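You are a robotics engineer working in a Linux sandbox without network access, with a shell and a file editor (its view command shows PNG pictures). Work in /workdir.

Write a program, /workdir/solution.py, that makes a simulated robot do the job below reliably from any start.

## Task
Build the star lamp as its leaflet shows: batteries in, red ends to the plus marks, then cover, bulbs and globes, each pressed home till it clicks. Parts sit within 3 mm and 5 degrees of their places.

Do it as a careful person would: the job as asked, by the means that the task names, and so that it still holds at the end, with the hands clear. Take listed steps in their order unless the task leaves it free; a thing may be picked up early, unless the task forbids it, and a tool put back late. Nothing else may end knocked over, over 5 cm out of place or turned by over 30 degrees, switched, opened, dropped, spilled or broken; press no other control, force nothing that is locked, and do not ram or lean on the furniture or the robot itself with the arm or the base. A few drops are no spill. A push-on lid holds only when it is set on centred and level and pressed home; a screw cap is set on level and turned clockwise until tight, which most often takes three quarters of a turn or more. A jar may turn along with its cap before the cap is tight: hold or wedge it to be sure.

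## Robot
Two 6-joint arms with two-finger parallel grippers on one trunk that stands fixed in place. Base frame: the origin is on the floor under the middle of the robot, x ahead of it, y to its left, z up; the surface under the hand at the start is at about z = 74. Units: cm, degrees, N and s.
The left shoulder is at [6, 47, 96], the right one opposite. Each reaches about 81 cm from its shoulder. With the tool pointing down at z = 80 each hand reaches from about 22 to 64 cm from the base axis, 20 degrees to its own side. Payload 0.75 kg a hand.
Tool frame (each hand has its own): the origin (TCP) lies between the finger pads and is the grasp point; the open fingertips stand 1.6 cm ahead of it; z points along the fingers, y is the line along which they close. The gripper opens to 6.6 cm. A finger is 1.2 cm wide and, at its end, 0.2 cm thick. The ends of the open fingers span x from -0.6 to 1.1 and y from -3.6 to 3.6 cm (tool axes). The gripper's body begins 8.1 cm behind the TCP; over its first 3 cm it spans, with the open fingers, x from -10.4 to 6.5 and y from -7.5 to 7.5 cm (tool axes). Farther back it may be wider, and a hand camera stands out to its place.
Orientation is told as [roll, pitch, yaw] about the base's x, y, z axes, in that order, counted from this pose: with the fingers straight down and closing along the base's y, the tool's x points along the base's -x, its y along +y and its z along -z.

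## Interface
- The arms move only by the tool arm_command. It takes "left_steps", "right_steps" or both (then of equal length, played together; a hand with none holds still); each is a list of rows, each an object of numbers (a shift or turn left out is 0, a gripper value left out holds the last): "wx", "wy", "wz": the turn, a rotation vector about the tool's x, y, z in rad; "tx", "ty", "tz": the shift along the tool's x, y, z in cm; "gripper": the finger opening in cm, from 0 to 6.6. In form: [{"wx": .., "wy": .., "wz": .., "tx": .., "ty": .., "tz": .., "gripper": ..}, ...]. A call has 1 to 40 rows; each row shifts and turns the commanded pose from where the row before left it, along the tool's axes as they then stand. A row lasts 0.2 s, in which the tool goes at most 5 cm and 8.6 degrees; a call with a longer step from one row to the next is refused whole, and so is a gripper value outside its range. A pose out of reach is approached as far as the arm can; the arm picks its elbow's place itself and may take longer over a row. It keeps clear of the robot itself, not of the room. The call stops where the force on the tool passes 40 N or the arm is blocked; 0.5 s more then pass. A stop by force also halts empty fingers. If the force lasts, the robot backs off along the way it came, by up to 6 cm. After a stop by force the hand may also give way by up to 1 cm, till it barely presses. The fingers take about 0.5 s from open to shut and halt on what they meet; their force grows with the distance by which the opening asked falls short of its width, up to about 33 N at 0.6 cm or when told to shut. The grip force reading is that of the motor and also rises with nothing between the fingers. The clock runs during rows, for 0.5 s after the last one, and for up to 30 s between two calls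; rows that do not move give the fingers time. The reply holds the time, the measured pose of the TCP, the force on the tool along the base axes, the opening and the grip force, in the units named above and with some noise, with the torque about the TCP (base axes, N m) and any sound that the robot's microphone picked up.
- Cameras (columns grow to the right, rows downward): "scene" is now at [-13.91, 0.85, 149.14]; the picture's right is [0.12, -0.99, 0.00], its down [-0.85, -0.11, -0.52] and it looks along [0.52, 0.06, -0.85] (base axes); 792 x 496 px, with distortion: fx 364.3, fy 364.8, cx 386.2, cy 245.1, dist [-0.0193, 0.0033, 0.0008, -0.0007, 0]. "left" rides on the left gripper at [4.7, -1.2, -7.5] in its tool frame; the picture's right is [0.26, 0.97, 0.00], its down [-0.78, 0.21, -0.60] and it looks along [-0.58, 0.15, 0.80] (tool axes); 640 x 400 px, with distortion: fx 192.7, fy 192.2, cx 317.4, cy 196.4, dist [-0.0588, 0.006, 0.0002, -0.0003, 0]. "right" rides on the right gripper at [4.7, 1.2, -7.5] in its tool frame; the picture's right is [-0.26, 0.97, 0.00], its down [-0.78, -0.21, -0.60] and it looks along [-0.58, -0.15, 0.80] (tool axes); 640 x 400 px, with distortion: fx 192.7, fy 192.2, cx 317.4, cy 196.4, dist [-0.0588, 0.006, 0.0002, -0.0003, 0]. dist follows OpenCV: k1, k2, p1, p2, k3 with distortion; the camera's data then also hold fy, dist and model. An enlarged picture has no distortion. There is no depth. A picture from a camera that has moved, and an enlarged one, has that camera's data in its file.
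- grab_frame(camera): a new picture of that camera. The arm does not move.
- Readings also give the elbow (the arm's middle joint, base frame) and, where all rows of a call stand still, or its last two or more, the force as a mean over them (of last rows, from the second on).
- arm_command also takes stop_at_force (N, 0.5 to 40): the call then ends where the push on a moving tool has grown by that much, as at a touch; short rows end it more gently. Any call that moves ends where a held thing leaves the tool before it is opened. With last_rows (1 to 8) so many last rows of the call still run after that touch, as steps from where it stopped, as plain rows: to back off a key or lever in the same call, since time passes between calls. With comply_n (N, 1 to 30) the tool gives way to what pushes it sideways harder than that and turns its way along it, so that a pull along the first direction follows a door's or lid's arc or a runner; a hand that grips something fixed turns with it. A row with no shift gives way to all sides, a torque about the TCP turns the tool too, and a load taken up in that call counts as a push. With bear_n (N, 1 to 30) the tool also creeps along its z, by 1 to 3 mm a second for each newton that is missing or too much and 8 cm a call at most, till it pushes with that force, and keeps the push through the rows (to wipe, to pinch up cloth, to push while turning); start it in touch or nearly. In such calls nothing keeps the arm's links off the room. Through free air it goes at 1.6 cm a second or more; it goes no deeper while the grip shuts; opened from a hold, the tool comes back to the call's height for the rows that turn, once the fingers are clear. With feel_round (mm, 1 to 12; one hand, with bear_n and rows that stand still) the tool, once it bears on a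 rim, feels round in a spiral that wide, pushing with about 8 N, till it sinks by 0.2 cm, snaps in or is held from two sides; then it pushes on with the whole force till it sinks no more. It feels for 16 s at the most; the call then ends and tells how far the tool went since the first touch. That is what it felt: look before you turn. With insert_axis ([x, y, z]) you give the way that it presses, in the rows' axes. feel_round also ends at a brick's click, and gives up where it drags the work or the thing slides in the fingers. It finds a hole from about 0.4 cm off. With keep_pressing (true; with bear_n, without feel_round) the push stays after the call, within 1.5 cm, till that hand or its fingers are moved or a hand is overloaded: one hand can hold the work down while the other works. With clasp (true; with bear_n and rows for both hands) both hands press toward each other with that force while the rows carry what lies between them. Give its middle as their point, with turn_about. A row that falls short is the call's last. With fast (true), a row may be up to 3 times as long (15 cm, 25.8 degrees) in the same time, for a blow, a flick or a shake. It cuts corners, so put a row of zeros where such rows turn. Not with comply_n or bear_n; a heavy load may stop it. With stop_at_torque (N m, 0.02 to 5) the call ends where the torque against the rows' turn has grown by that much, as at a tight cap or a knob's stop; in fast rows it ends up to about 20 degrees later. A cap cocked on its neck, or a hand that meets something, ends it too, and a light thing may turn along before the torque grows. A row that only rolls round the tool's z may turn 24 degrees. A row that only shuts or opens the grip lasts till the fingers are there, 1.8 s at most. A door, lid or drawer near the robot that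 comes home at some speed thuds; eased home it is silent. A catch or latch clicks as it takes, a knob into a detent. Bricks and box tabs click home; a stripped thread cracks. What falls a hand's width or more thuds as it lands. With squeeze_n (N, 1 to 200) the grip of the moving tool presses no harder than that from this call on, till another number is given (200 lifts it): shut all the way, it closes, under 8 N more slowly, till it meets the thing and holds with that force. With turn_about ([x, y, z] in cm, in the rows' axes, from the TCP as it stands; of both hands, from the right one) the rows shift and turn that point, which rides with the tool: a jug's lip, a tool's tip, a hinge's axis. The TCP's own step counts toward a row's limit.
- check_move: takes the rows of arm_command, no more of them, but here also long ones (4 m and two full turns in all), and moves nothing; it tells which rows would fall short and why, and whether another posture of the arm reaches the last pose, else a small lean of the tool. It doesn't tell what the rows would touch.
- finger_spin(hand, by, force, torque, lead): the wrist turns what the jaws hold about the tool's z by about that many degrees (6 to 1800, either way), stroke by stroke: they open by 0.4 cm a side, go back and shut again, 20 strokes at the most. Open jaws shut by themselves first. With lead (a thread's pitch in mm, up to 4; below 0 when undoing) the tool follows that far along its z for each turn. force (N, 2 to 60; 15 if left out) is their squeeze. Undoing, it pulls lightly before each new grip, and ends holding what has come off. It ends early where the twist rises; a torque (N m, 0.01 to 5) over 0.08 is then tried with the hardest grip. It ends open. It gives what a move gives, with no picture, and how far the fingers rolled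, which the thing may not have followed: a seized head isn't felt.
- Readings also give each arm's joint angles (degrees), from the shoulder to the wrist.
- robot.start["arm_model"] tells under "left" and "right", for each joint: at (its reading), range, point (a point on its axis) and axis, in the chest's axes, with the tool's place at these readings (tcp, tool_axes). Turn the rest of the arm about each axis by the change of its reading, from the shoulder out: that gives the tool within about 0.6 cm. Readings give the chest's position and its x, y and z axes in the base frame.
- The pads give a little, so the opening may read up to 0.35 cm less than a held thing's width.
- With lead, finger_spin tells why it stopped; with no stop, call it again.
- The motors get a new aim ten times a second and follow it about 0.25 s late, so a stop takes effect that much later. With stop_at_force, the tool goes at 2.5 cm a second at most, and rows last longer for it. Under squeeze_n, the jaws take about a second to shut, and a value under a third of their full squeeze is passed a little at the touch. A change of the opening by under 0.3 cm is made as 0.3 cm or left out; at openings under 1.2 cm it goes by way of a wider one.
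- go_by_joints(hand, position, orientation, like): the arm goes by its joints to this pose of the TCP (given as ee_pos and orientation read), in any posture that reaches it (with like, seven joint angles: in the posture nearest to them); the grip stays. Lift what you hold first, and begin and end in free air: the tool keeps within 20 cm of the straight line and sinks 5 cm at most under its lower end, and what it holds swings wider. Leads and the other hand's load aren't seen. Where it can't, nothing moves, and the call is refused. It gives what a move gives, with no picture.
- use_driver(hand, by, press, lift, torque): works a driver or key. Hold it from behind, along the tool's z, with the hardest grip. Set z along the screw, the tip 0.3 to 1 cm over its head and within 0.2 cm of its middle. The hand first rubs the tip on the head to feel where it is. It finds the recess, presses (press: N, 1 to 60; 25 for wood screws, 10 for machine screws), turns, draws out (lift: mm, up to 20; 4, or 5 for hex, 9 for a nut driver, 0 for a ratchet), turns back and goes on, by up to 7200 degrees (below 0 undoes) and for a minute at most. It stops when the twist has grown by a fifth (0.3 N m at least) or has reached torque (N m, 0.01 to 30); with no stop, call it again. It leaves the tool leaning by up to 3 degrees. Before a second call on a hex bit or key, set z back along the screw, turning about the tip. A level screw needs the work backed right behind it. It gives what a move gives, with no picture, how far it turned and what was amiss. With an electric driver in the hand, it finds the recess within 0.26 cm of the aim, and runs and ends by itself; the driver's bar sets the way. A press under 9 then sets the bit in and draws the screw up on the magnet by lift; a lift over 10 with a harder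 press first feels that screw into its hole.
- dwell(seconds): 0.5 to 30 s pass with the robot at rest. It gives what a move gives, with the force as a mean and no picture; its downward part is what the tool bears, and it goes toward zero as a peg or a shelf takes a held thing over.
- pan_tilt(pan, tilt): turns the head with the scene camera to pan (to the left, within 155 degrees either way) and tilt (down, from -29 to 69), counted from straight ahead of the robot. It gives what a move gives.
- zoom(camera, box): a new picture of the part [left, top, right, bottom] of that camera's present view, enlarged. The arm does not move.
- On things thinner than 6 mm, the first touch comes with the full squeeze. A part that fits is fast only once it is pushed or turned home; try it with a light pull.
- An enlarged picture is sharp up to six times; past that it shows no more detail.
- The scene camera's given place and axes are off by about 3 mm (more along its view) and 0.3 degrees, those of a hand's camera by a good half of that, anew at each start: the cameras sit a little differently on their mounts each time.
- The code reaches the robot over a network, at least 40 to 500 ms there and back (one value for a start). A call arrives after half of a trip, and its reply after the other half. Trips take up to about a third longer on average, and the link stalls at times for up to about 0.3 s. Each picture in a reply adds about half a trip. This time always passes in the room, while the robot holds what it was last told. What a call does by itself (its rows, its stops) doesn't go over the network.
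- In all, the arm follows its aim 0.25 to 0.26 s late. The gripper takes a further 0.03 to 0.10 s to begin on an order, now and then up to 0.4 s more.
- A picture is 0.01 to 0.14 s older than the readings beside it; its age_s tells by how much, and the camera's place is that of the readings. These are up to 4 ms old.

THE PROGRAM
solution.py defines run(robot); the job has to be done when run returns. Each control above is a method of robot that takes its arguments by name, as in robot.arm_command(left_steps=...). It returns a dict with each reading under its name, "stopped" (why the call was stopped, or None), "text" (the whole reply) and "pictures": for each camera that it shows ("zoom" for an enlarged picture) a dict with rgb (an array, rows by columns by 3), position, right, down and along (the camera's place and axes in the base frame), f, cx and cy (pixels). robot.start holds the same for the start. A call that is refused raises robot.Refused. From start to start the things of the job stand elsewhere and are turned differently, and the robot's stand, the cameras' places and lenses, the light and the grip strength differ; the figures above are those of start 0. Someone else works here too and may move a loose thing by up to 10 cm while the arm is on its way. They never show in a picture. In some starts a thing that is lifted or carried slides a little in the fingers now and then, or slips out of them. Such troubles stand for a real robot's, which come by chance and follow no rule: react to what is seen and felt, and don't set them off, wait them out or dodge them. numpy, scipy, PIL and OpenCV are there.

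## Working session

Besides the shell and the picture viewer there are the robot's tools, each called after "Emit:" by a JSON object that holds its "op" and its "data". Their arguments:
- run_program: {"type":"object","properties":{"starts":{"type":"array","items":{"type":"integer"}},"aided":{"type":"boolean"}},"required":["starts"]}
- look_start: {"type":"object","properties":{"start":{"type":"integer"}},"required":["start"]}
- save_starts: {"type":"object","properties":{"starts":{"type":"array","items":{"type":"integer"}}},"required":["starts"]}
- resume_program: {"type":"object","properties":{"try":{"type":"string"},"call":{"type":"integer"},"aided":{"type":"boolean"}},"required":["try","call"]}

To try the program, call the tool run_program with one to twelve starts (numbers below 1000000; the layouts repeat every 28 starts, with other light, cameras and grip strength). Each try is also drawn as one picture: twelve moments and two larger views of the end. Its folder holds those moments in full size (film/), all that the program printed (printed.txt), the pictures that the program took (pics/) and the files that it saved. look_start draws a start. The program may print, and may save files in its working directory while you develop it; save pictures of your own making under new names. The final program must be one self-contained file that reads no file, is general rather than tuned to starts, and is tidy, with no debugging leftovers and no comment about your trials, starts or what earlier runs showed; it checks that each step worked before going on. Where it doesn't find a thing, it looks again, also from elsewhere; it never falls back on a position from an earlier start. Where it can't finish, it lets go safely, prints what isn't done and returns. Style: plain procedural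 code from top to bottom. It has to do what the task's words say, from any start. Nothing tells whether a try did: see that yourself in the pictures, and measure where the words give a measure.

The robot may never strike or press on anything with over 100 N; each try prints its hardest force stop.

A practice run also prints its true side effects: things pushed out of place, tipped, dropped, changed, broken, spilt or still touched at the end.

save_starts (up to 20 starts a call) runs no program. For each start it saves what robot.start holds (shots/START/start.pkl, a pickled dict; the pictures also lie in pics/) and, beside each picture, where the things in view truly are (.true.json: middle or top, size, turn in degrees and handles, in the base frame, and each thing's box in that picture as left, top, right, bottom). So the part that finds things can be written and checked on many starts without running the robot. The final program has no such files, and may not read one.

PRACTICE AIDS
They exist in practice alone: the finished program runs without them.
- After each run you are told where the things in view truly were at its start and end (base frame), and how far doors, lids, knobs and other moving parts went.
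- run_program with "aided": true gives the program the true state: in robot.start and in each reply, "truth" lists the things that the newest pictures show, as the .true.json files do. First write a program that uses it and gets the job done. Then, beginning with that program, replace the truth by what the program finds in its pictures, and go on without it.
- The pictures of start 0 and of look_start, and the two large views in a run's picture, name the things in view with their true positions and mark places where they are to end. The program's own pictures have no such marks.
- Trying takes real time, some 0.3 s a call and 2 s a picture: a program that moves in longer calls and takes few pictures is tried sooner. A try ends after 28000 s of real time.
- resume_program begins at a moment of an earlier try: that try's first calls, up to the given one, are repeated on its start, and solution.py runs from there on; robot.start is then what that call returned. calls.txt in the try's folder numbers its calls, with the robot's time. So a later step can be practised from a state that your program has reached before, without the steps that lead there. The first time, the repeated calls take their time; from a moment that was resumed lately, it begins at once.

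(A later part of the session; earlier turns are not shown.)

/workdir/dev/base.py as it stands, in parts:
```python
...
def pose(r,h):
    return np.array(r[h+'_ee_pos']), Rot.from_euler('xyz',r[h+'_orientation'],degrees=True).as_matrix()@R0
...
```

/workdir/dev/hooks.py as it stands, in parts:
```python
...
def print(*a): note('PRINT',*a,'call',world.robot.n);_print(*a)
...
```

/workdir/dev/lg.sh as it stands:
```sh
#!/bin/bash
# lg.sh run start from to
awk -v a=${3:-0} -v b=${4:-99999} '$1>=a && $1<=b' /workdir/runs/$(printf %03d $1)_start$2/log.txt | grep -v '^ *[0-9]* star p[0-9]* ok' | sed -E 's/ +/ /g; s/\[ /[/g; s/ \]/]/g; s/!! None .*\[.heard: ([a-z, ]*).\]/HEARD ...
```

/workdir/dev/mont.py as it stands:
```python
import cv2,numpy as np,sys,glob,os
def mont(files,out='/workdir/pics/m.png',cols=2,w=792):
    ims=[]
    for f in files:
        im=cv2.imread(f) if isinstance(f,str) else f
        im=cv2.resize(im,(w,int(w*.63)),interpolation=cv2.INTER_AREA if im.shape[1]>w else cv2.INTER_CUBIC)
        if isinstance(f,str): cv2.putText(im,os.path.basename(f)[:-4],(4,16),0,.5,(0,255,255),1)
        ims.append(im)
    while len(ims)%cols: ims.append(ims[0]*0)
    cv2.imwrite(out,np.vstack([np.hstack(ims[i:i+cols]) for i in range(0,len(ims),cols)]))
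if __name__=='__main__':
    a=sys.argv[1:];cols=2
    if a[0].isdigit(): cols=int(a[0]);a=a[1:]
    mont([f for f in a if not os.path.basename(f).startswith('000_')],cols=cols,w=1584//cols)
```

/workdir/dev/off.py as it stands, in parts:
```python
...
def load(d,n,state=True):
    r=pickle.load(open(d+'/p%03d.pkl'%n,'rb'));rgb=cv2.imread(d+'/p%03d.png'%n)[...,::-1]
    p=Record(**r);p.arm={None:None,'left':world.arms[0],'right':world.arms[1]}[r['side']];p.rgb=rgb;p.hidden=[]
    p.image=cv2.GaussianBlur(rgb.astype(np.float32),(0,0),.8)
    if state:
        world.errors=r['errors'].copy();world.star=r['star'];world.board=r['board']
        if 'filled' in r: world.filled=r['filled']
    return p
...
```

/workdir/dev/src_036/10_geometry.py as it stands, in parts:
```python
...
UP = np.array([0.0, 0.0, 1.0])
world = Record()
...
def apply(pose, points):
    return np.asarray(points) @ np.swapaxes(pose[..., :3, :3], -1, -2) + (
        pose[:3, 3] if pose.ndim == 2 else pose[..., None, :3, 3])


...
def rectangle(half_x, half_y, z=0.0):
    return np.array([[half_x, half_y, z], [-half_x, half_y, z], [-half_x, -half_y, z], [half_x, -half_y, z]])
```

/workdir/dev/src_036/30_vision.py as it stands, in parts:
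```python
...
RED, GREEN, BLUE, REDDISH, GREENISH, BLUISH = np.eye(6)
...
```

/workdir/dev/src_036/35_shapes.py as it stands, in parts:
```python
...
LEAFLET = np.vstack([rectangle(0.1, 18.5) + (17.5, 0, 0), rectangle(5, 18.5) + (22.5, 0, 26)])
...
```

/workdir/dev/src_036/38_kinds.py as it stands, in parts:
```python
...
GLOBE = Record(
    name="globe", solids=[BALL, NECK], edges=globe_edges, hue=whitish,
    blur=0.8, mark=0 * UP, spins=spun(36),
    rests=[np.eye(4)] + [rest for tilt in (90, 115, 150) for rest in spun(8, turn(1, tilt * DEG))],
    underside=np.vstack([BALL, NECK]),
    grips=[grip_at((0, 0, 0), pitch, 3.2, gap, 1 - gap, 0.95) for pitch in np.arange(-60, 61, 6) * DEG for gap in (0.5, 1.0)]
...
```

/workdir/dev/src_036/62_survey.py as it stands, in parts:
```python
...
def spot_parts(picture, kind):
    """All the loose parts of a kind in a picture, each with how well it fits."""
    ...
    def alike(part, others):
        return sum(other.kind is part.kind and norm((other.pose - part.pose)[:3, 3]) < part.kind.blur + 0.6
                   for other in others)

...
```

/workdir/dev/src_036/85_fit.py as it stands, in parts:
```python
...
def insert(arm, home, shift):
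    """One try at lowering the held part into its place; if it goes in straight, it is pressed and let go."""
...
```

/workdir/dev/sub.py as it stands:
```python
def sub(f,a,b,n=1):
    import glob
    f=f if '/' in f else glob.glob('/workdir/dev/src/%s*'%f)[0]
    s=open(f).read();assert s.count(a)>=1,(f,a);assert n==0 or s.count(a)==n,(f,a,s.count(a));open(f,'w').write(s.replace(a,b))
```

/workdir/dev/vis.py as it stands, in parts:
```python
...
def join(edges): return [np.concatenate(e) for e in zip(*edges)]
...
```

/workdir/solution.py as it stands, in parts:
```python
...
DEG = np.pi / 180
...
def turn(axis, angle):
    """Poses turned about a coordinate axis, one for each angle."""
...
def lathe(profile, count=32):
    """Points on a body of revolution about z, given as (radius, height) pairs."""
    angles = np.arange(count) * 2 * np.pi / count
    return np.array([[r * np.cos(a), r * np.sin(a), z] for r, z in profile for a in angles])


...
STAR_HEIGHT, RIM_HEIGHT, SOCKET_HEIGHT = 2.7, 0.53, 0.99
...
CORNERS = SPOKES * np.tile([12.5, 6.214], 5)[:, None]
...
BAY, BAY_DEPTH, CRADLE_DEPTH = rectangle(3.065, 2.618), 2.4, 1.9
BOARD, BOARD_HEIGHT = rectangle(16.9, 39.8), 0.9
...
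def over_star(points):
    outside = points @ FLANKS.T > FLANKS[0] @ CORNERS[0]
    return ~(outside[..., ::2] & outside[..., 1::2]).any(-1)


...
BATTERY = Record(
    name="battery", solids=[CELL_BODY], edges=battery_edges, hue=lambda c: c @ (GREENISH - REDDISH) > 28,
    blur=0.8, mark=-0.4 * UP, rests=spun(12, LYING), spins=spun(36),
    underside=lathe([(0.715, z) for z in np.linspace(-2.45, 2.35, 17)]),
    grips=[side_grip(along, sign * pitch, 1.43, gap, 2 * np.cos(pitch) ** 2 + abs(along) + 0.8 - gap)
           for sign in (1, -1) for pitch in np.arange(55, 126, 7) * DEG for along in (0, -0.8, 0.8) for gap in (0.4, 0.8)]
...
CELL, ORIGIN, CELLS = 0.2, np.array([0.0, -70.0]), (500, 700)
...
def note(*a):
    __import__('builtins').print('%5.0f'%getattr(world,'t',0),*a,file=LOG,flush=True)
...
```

```bash
cd /workdir; python - <<'E'
import sys;sys.path.insert(0,'dev')
from sub import sub
sub('38','''    """Pixels without a hue that are brighter than the others of their sort nearby."""
    blue = c @ BLUE
    plain = (np.abs(c @ (REDDISH - GREENISH)) < 16) & (c @ BLUISH > -18) & (blue > 70)
''','''    """Pixels with no more of a hue than the light gives, and brighter than the others of their sort nearby."""
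    blue, red, yellow = c @ BLUE, c @ (REDDISH - GREENISH), -c @ BLUISH
    pale = (np.abs(red) < 26) & (yellow < 30) & (blue > 70)
    plain = (red > -16) & (red < np.median(red[pale]) + 10) & (yellow < np.median(yellow[pale]) + 8) & (blue > 70)
''')
sub('35','''LEAFLET = np.vstack([rectangle(0.1, 18.5) + (17.5, 0, 0), rectangle(5, 18.5) + (22.5, 0, 26)])
''','''LEAFLET = np.vstack([rectangle(0.1, 18.5) + (17.5, 0, 0), rectangle(5, 18.5) + (22.5, 0, 26)])
DRAWINGS = LEAFLET + 2.5 * UP
''')
sub('62','[apply(world.board, LEAFLET)]','[apply(world.board, DRAWINGS)]')
E
cat > dev/t_gl.py <<'E'
import os;os.environ['OMP_NUM_THREADS']='1';os.environ['OPENBLAS_NUM_THREADS']='1'
exec(open('/workdir/dev/off.py').read())
from multiprocessing import Pool
cv2.setNumThreads(1)
T=pickle.load(open('/workdir/dev/tiles.pkl','rb'))
new=whitish;NEWD=DRAWINGS
def old(c):
    blue = c @ BLUE
    plain = (np.abs(c @ (REDDISH - GREENISH)) < 16) & (c @ BLUISH > -18) & (blue > 70)
    usual = (blue * plain).sum() / max(plain.sum(), 1)
    around = (cv2.blur(blue * plain, (111, 111)) + 0.2 * usual) / (cv2.blur(1.0 * plain, (111, 111)) + 0.2)
    return plain & (blue > 1.15 * around)
def job(a):
    global DRAWINGS
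    v,gain,(d,ns,ps,board,errors,star)=a;GLOBE.hue=new if v else old;DRAWINGS=NEWD if v else LEAFLET;F=[]
    for n in ns:
        p=load(d,n);world.board,world.errors,world.star=board,errors,star;p.image=np.minimum(p.image*np.float32(gain),255);F+=spot_parts(p,GLOBE)
    G=np.array([xy for k,xy in ps if k=='gl']);dist=lambda f:norm(G-f.pose[:2,3],axis=1)
    sc=[max([f.score for f in F if dist(f)[i]<1 and f.pose[2,2]>.9]+[0]) for i in range(len(G))]
    return d[-3:],sc,[(round(f.score,2),f.pose[:2,3].round().tolist()) for f in F if dist(f).min()>2]
for gain in ((1,1,1),(1.05,.98,.9),(.9,.98,1.05)):
  for v in (0,1):
    with Pool(os.cpu_count()) as P: R=P.map(job,[(v,gain,t) for t in T])
    print(gain,v,'missed',[(r[0],r[1].count(0)) for r in R if 0 in r[1]],'low',np.sort([s for r in R for s in r[1] if s])[:4],'false',sum(len(r[2]) for r in R),sorted([f for r in R for f in r[2]],reverse=True)[:3],flush=True)
E
nproc; time python dev/t_gl.py
```

```text
2
(1, 1, 1) 0 missed [('125', 2)] low [0.82 0.83 0.85 0.86] false 3 [(np.float64(0.59), [59.0, -4.0]), (np.float64(0.57), [58.0, 4.0]), (np.float64(0.39), [54.0, 4.0])]
(1, 1, 1) 1 missed [] low [0.82 0.83 0.85 0.86] false 14 [(np.float64(0.61), [74.0, -7.0]), (np.float64(0.59), [73.0, 16.0]), (np.float64(0.59), [72.0, 12.0])]
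(1.05, 0.98, 0.9) 0 missed [('t41', 1), ('t46', 5), ('t48', 5), ('t49', 1), ('t53', 5), ('t54', 5), ('t75', 5), ('112', 5), ('114', 4), ('117', 5), ('119', 5), ('120', 4), ('125', 5), ('126', 5), ('128', 5), ('131', 1), ('136', 5)] low [0.86 0.86 0.86 0.87] false 0 []
(1.05, 0.98, 0.9) 1 missed [] low [0.83 0.86 0.86 0.87] false 12 [(np.float64(0.59), [73.0, 25.0]), (np.float64(0.59), [73.0, 16.0]), (np.float64(0.59), [72.0, 12.0])]
(0.9, 0.98, 1.05) 0 missed [('t46', 1), ('130', 1)] low [0.82 0.83 0.85 0.86] false 6 [(np.float64(0.63), [49.0, 5.0]), (np.float64(0.53), [58.0, 4.0]), (np.float64(0.46), [54.0, 4.0])]
Still running in the background as job /tmp/bash_jobs.1000/f635da40e006 (pid 9888).
```

```bash
cd /workdir; python - <<'E'
import sys;sys.path.insert(0,'dev')
from sub import sub
sub('62','A sighting does not count where a close look has twice shown nothing of the kind.','A sighting does not count where close looks have shown nothing of the kind: one, or two for a clear sighting.')
sub('62','alike(part, world.blanks) < 2:','alike(part, world.blanks) <= (part.score > 0.7):')
E
f(){ t=$(grep -m1 "$2" runs/036_start$1/log.txt | awk '{print $1}'); dev/lg.sh 36 $1 $((t-$3)) $((t+$4)) 125 | grep -v 'fit p\|parts\|lined'; echo; }; f 128 "does not go in" 100 110; f 126 "cannot be set" 45 60;  f 128 "cannot be set" 30 5
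```

```text
 135 down7 [.06 -.01 .21 -.08 -.07 .03] [-5.4, -4.3, 7.5] 1.3
 136 !! ['heard: snap']
 136 lean 9 [-.09 -.06 -.13 -.09 .31 .13] [-.4, .9, 6.7] 1.3
 137 lean 3 [-.14 -.08 -.15 -.3 .5 .18] [-8.1, -4.7, 3.9] 1.3
 141 INSERT battery OK [1.3 0.] [0. 0.] call 53 right tilt 18
 141 PLAN battery [50.57 -31.77 75.42] right call 71 cost 2.0 pitch -76 tilt 14 open 3.0
 156 grasp right off [-.1 .29 .03 .04 -.14 .29] width 1.3 of 1.43 ff 26.2
 158 held p29 [-.35 -.01 .98] [.07 -.01 -.05 .17 4.31 -.76] 1.3 
 162 held p30 [-.44 -.02 .97] [-.02 -.02 -.05 .08 5.22 -.44] 1.3 
 170 down3 [.21 .02 1.49 .32 -.42 -.28] [-6.3, -3.8, 5.1] 1.3
 172 INSERT battery MISS [-1.3 0.] [0. 0.] call 84 right tilt 8
 172 held p33 [-.45 -.03 1.] [-.03 -.03 -.03 .01 5.64 -.13] 1.3 
 181 down3 [.08 -.04 1.5 .12 -.12 .21] [-5.7, -4.5, 7.2] 1.3
 183 INSERT battery MISS [-1.3 0.] [0. 0.] call 94 right tilt 8
 183 held p36 [-.47 -.03 1.02] [-.05 -.03 -0. -.01 6.22 -.04] 1.3 
 193 down4 [0. .09 1.38 .2 -.26 -.04] [-16.2, -11.8, 5.3] 1.3
 194 INSERT battery MISS [-1.3 0.] [-.16 0.] call 104 right tilt 7
 194 held p39 [-.5 -.05 1.05] [-.07 -.05 .02 .01 8.24 -.2] 1.3 
 203 down3 [.22 .11 2.15 .39 -.34 .29] [-2.4, -1.4, 1.3] 1.3
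 205 INSERT battery MISS [-1.3 0.] [.05 -.08] call 115 right tilt 6
 205 held p42 [-.53 -.04 1.08] [-.11 -.04 .05 -0. 9.13 -.19] 1.3 
 216 down4 [.11 .13 1.23 .11 -.19 -.03] [1.3, 1.0, 7.8] 1.3
 218 INSERT battery MISS [-1.3 0.] [.05 .08] call 125 right tilt 4
 218 held p45 [-.31 -.04 1.03] [.11 -.04 .01 .13 9.14 -1.03] 1.3 
 231 down6 [.25 .08 1.31 .2 -.48 .15] [7.0, 3.5, 5.7] 1.3
 233 INSERT battery MISS [-1.3 0.] [.16 0.] call 137 right tilt 5
 233 PRINT Setback: the battery does not go in. call 150
 256 held p55 [-.35 -.03 1.01] [.07 -.03 -.01 .13 9.57 -1.06] 1.3 
 271 down6 [.06 -.07 .1 -.15 -.14 0.] [-6.8, -6.8, 6.5] 1.3
 272 lean 9 [.06 -.11 .04 -.15 -.14 -.1] [-1.4, -2.8, 9.7] 1.29
 273 lean 13 [.05 -.12 .04 -.05 -.04 -.09] [14.2, 9.3, 11.9] 1.29
 274 lean 17 [.05 -.14 .04 -.15 -.04 -.09] [6.3, 4.7, 14.7] 1.29
 276 lean 3 [.04 -.11 .03 -.15 .06 .02] [-5.9, -5.6, 4.3] 1.29
 276 held p58 [-.47 -.04 .99] [-.05 -.04 -.03 .02 12.35 -.43] 1.29 
 280 INSERT battery RESTS [-1.3 0.] [0. 0.] call 162 right tilt 10
 303 down3 [.32 .06 .25] [4.7, 3.0, 10.8] .38
 304 !! ['heard: snap']
 304 lean 12 [.09 .05 -.1] [-4.2, -2.7, 11.7] .36
 305 lean 3 [.06 .08 -.1] [-13.4, -10.4, 6.1] .38
 307 POKE battery 1 True call 182 right tilt 5
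 307 PLAN cover [45.2 -42.08 75.38] right call 195 cost .1 pitch 14 tilt 14 open 2.8
 330 grasp right off [-.04 .08 -.15 .02 .12 .21] width 1.63 of 1.8 ff 26.4
 332 held p62 [.16 .01 1.75] [-0. .01 .02 .14 .13 .4] 1.63 

 946 down5 [-.02 -.08 .09 -.05 .14 -.09] [-1.7, .3, 8.6] 3.07
 947 lean 9 [-.03 -.1 .01 .11 -.02 -.33] [.5, 1.4, 11.7] 3.07
 948 !! ['heard: snap']
 948 lean 13 [-.15 .05 -.11 .43 .29 -.3] [3.6, -.8, 15.4] 3.07
 950 lean 3 [-.14 .03 -.11 .49 .41 -.24] [2.7, -1.3, 9.2] 3.07
 953 INSERT globe OK [2.5 7.6] [0. 0.] call 561 left tilt 17
 953 PLAN globe [71.5 -24.17 77.05] right call 580 cost 1.7 pitch 36 tilt 36 open 5.2
 980 grasp right off [.12 -.02 -.04 .03 -.17 -.14] width 3.04 of 3.2 ff 28.7
 982 held p123 [.27 .03 .86] [-.02 .03 .02 -.08 -0. .11] 3.04 
 982 PRINT Setback: the globe cannot be set in as it is held. call 594
 994 PRINT Setback: the globe cannot be set in as it is held. call 605
 1020 LAID globe [34.09 -15.9 76.11]
 1025 PLAN globe [34.31 -15.99 76.11] left call 629 cost .9 pitch 36 tilt 36 open 5.2

 482 down5 [-.03 -.15 .18 -.21 -.09 .06] [-10.5, 8.7, 8.3] 1.15
 483 lean 9 [-.16 -.07 .06 .01 .52 -.38] [3.1, -3.0, 9.1] 1.15
 484 !! ['heard: snap']
 484 lean 13 [-.29 .06 -.09 .45 .75 -.59] [-2.7, 2.1, 14.8] 1.15
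 485 lean 3 [-.26 .05 -.09 .52 .63 -.55] [-11.0, 9.7, 9.9] 1.15
 489 INSERT bulb OK [2.5 7.6] [0. 0.] call 282 left tilt 43
 489 PLAN bulb [48.33 6.45 75.43] left call 298 cost 3.8 pitch 51 tilt 39 open 2.7
 508 grasp left off [.02 -.03 -.08 .05 -.09 0.] width 1.19 of 1.3 ff 25.7
 510 held p80 [-.13 .03 1.59] [-.07 .03 .01 .07 .23 .11] 1.19 
 510 PRINT Setback: the bulb cannot be set in as it is held. call 310
```

```bash
cd /workdir; cat > dev/final.py <<'E'
import glob
open('/workdir/solution.py','w').write('\n\n\n'.join(open(f).read().strip('\n') for f in sorted(glob.glob('/workdir/dev/src/*.py')))+'\n')
E
python dev/final.py; python -m pyflakes solution.py; awk 'length>120{print NR": "$0}' solution.py; wc solution.py; grep -n -i "trial\|start [0-9]\|run [0-9]\|debug\|truth\|todo" solution.py; python - <<'E'
import ast,re
s=open('/workdir/solution.py').read();t=ast.parse(s)
names=[n.name for n in t.body if isinstance(n,ast.FunctionDef)]+[x.id for n in t.body if isinstance(n,ast.Assign) for tt in n.targets for x in ast.walk(tt) if isinstance(x,ast.Name)]
print([n for n in names if len(re.findall(r'\b%s\b'%n,s))<2])
E
cat /tmp/bash_jobs.1000/f635da40e006/stdout | tail -2 | cut -c1-200
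```

```text
461: STANDS = [lathe([(1, 0), (1, 1)]) + (x, y, 0) for x, y in ((-5, 20.25), (-5, 25.75), (-11, 17.5), (-11, 23), (-11, 28.5))]
585:     return [grip_at((-0.4 * np.sin(pitch), 0, height + 0.5 * abs(np.sin(pitch))), pitch, 1.8, 0.5, 2 * pitch ** 2, spin=spin)
610:            for sign in (1, -1) for pitch in np.arange(55, 126, 7) * DEG for along in (0, -0.8, 0.8) for gap in (0.4, 0.8)]
635:     grips=[grip_at((0, 0, 0), pitch, 3.2, gap, 1 - gap, 0.95) for pitch in np.arange(-60, 61, 6) * DEG for gap in (0.5, 1.0)]
713:     return world.board[2, 3] + np.where(over_star(local), STAR_HEIGHT - CRADLE_DEPTH * in_bay, -BOARD_HEIGHT * ~on_board)
853:                               [np.round(apply(turn(2, angle), CORNERS * size)[:, 1::-1] / CELL + 65).astype(np.int32)], 1)
1003:     for solid in ([apply(world.board, DRAWINGS)] + [apply(world.star, wall) for wall in walls + [BAY] * (kind is not BATTERY)]
1089:     for spot in (world.star[:3, 3], (24, 0, level), (24, 22, level), (24, -22, level), (62, 24, level), (62, -24, level)):
1306:     """Looks at the part from the hover above it and lifts it. Returns False if it lies otherwise than was planned for."""
 1576  9572 73612 solution.py
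['run']
(1.05, 0.98, 0.9) 1 missed [] low [0.83 0.86 0.86 0.87] false 12 [(np.float64(0.59), [73.0, 25.0]), (np.float64(0.59), [73.0, 16.0]), (np.float64(0.59), [72.0, 12.0])]
(0.9, 0.98, 1.05) 0 missed [('t46', 1), ('130', 1)] low [0.82 0.83 0.85 0.86] false 6 [(np.float64(0.63), [49.0, 5.0]), (np.float64(0.53), [58.0, 4.0]), (np.float64(0.46), [54.0, 4.0])]
python3.13: No module named pyflakes
```

```bash
cd /workdir; python - <<'E'
import sys;sys.path.insert(0,'dev')
from sub import sub
sub('35','''STANDS = [lathe([(1, 0), (1, 1)]) + (x, y, 0) for x, y in''','''STANDS = [lathe([(1, 0), (1, 1)]) + (x, y, 0)
          for x, y in''')
sub('38','''pitch, 1.8, 0.5, 2 * pitch ** 2, spin=spin)
            for pitch''','''pitch, 1.8, 0.5, 2 * pitch ** 2,
                    spin=spin) for pitch''')
sub('38','''np.arange(55, 126, 7) * DEG for along''','''np.arange(55, 126, 7) * DEG
           for along''')
sub('38','''gap, 1 - gap, 0.95) for pitch''','''gap, 1 - gap, 0.95)
           for pitch''')
sub('50','''    return world.board[2, 3] + np.where(over_star(local), STAR_HEIGHT - CRADLE_DEPTH * in_bay, -BOARD_HEIGHT * ~on_board)
''','''    above = np.where(over_star(local), STAR_HEIGHT - CRADLE_DEPTH * in_bay, -BOARD_HEIGHT * ~on_board)
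    return world.board[2, 3] + above
''')
sub('60','''        bands = [cv2.fillPoly(np.zeros((131, 131), np.float32),
                              [np.round(apply(turn(2, angle), CORNERS * size)[:, 1::-1] / CELL + 65).astype(np.int32)], 1)
''','''        corners = apply(turn(2, angle), CORNERS)[:, 1::-1] / CELL
        bands = [cv2.fillPoly(np.zeros((131, 131), np.float32), [np.round(corners * size + 65).astype(np.int32)], 1)
''')
sub('62','''    for solid in ([apply(world.board, DRAWINGS)] + [apply(world.star, wall) for wall in walls + [BAY] * (kind is not BATTERY)]
''','''    walls += [BAY] * (kind is not BATTERY)
    for solid in ([apply(world.board, DRAWINGS)] + [apply(world.star, wall) for wall in walls]
''')
sub('62','''    for spot in (world.star[:3, 3], (24, 0, level), (24, 22, level), (24, -22, level), (62, 24, level), (62, -24, level)):
''','''    for spot in [world.star[:3, 3]] + [(x, y, level) for x, y in ((24, 0), (24, 22), (24, -22), (62, 24), (62, -24))]:
''')
sub('80','"""Looks at the part from the hover above it and lifts it. Returns False if it lies otherwise than was planned for."""','"""Looks at the part from above and lifts it. Returns False if it lies otherwise than was planned for."""')
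E
python dev/final.py; awk 'length>120{print NR": "$0}' solution.py; cat > dev/undef.py <<'E'
import dis,builtins,types
g={};code=compile(open('/workdir/solution.py').read(),'s','exec');exec(code,g)
def walk(c):
    for i in dis.get_instructions(c):
        if i.opname=='LOAD_GLOBAL' and i.argval not in g and not hasattr(builtins,i.argval): print('undefined',i.argval,c.co_name)
    for k in c.co_consts:
        if isinstance(k,types.CodeType): walk(k)
walk(code);print('checked')
E
python dev/undef.py; cat /tmp/bash_jobs.1000/f635da40e006/stdout | tail -1 | cut -c1-200; grep -n "score" solution.py; sed -n '/^def choose/,$p' solution.py | sed -n '24,130p'
```

```text
checked
(0.9, 0.98, 1.05) 0 missed [('t46', 1), ('130', 1)] low [0.82 0.83 0.85 0.86] false 6 [(np.float64(0.63), [49.0, 5.0]), (np.float64(0.53), [58.0, 4.0]), (np.float64(0.46), [54.0, 4.0])]
1030:            found.append(Record(kind=kind, pose=result.pose, seat=None, score=result.share * whole))
1064:        for part in sorted(found, key=lambda part: -part.score):
1065:            if unseen(kind) > 0 and not alike(part, world.parts) and alike(part, world.blanks) <= (part.score > 0.7):


# ---------------------------------------------------------------- taking and placing

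TIP = np.array([0.365, 0, 1.6])


def reach_over(arm, pose, grip=None):
    goal = joints_for(arm, pose)
    if np.isnan(goal).any():
        raise Setback("the place is out of reach")
    travel(arm, goal, grip, 0.7 if arm.held else 1.0)


def ease_off(arm):
    """Takes the arm's weight off the fingertips, so that they can slide."""
    if arm.push > 6:
        lean_on(arm, arm.q, TIP, 0)


def grasp(arm, pose, grip):
    """Comes down on a thing from the hover above it and shuts the fingers on it."""
    set_fingers(arm, grip.opening)
    line_up(arm, raised(pose, 1.5), TIP, 0.25 * (grip.opening - grip.width))
    descend(arm, pose, TIP, 0.7)
    ease_off(arm)
    set_fingers(arm, 0)
    if not grip.width - 0.5 < arm.width < grip.width + 0.25:
        raise Setback("the fingers did not get hold")


def see_held(arm, part, play):
    """Measures how the part sits in the fingers. Returns how far it has swivelled there, or None if it is not seen.

    A picture tells little about depth, so that is mostly kept unless the part has shifted by more than the play.
    """
    kind, before = part.kind, part.in_hand
    size = np.ptp(np.vstack(kind.solids), axis=0).max()
    picture = hide_fingers(look(arm, apply(tool(arm), before[:3, 3]), 3.5 + 1.6 * size))
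    camera, down = eye_in_hand(picture), -tool(arm)[2, :3] * (1, 0, 1)
    starts = [frame(down * way) @ before for way in (0, 0.5, 1.0, -0.5)]
    starts += [frame(TIP) @ turn(1, way * kind.sway) @ frame(-TIP) @ before for way in (3, -3, 6, -6)]
    tries = [fit_part(picture, kind, pose, variances(0.2, 0.06, 0.2, 0.02, kind.sway, 0.02), 0.03 * picture.f, camera)
             for pose in starts]
    seen = max(tries, key=lambda result: merit(result) * (1.6 if result is tries[0] else 1))
    if seen.share < 0.45:
        return None
    change, sight = difference(seen.pose, before), unit(seen.pose[:3, 3] - camera[:3, 3])
    deeper = change[:3] @ sight
    slid = norm(change[:3] - deeper * sight) > play or abs(deeper) > 0.5
    part.in_hand = seen.pose if slid else frame(-0.7 * deeper * sight) @ seen.pose
    return abs(change[4])


def check_held(arm, play):
    if see_held(arm, arm.held, play) is None:
        raise Setback(f"the {arm.held.kind.name} is not in the fingers as it should be")


def see_close(arm, part):
    """Finds a part in the hand's camera, and makes sure which way round it lies."""
    kind = part.kind
    picture = hide_fingers(look(arm, part.pose[:3, 3], 10 + 3 * kind.blur))
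    sway = 0.2 if kind is GLOBE and part.pose[2, 2] < 0.9 else 0.7 * kind.sway
    spread = variances(0.7, 0.7, 0.2, sway, sway, sway if kind is GLOBE else 0.15)
    seen = max((fit_part(picture, kind, frame(shift) @ part.pose, spread, 0.05 * picture.f)
                for shift in [(0, 0, 0), *SPOKES[::2] * 0.6]), key=lambda result: result.count)
    rivals = [frame(apply(seen.pose, kind.mark)) @ rest @ frame(-kind.mark) for rest in kind.rests]
    other = max((fit_part(picture, kind, rival, variances(0.5, 0.5, 0.3, [0.25] * 3), 0.04 * picture.f)
                 for rival in rivals), key=merit)
    if merit(other) > 1.1 * merit(seen) and other.pose[:3, 2] @ seen.pose[:3, 2] < 0.9:
        seen = other
    if seen.share < 0.6:
        world.blanks.append(part)
        raise Setback(f"the {kind.name} is not where it was")
    return seen.pose


def take(plan):
    """Looks at the part from above and lifts it. Returns False if it lies otherwise than was planned for."""
    arm, part = plan.arm, plan.part
    use(arm)
    reach_over(arm, raised(part.pose @ plan.hold, HOVER), OPEN)
    world.attempt = part.pose @ plan.hold
    planned, part.pose = part.pose, see_close(arm, part)
    if part.pose[:3, 2] @ planned[:3, 2] < 0.92:
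        return False
    grasp(arm, part.pose @ plan.hold, plan.grip)
    part.width, part.seat, part.in_hand = plan.grip.width, None, inv(tool(arm)) @ part.pose
    part.in_hand[1, 3] = inv(plan.hold)[1, 3]
    arm.held, world.parts = part, [other for other in world.parts if other is not part]
    move(arm, raised(tool(arm), HOVER), 5)
    check_held(arm, 0.35)
    return True


def let_go(arm):
    """Opens the fingers as far as there is room, and lifts the hand away."""
    maps, openings = terrain(), np.minimum(arm.width + np.array([0.7, 1.1, 1.7]), OPEN)
    set_fingers(arm, min(openings, key=lambda opening: crowding(maps, tool(arm), opening) - 0.1 * opening))
    arm.held = None
    move(arm, raised(tool(arm), HOVER), 5)


def lay_down(arm, poses):
    """Leaves the held part in the easiest of these poses."""
    part = arm.held
```

```bash
cd /workdir; cat /tmp/bash_jobs.1000/f635da40e006/rc; cat /tmp/bash_jobs.1000/f635da40e006/stdout | tail -2 | cut -c1-200; cat /tmp/bash_jobs.1000/f635da40e006/stderr | tail -3; ps aux --sort=-%cpu | head -4 | cut -c1-150
```

```text
(1.05, 0.98, 0.9) 1 missed [] low [0.83 0.86 0.86 0.87] false 12 [(np.float64(0.59), [73.0, 25.0]), (np.float64(0.59), [73.0, 16.0]), (np.float64(0.59), [72.0, 12.0])]
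(0.9, 0.98, 1.05) 0 missed [('t46', 1), ('130', 1)] low [0.82 0.83 0.85 0.86] false 6 [(np.float64(0.63), [49.0, 5.0]), (np.float64(0.53), [58.0, 4.0]), (np.float64(0.46), [54.0, 4.0])]
USER       PID %CPU %MEM    VSZ   RSS TTY      STAT START   TIME COMMAND
root         1  0.6  0.3  66184 14000 ?        S<Ll Dec26   3:51 /process_api --firecracker-init --addr 0.0.0.0:2024 --max-ws-buffer-size 32768 --bloc
cat: /tmp/bash_jobs.1000/f635da40e006/rc: No such file or directory
```

```bash
cd /workdir; grep "^(0.9" /tmp/bash_jobs.1000/f635da40e006/stdout | cut -c1-200; python dev/final.py; rm -rf dev/src_037; cp -r dev/src dev/src_037; md5sum solution.py; grep -c "note(\|pickle" solution.py
```

```text
(0.9, 0.98, 1.05) 0 missed [('t46', 1), ('130', 1)] low [0.82 0.83 0.85 0.86] false 6 [(np.float64(0.63), [49.0, 5.0]), (np.float64(0.53), [58.0, 4.0]), (np.float64(0.46), [54.0, 4.0])]
(0.9, 0.98, 1.05) 1 missed [] low [0.82 0.83 0.85 0.86] false 19 [(np.float64(0.61), [74.0, -7.0]), (np.float64(0.59), [73.0, 28.0]), (np.float64(0.59), [73.0, 20.0])]
b8b0823dc34ea783f63cc292c24c3872  solution.py
0
```

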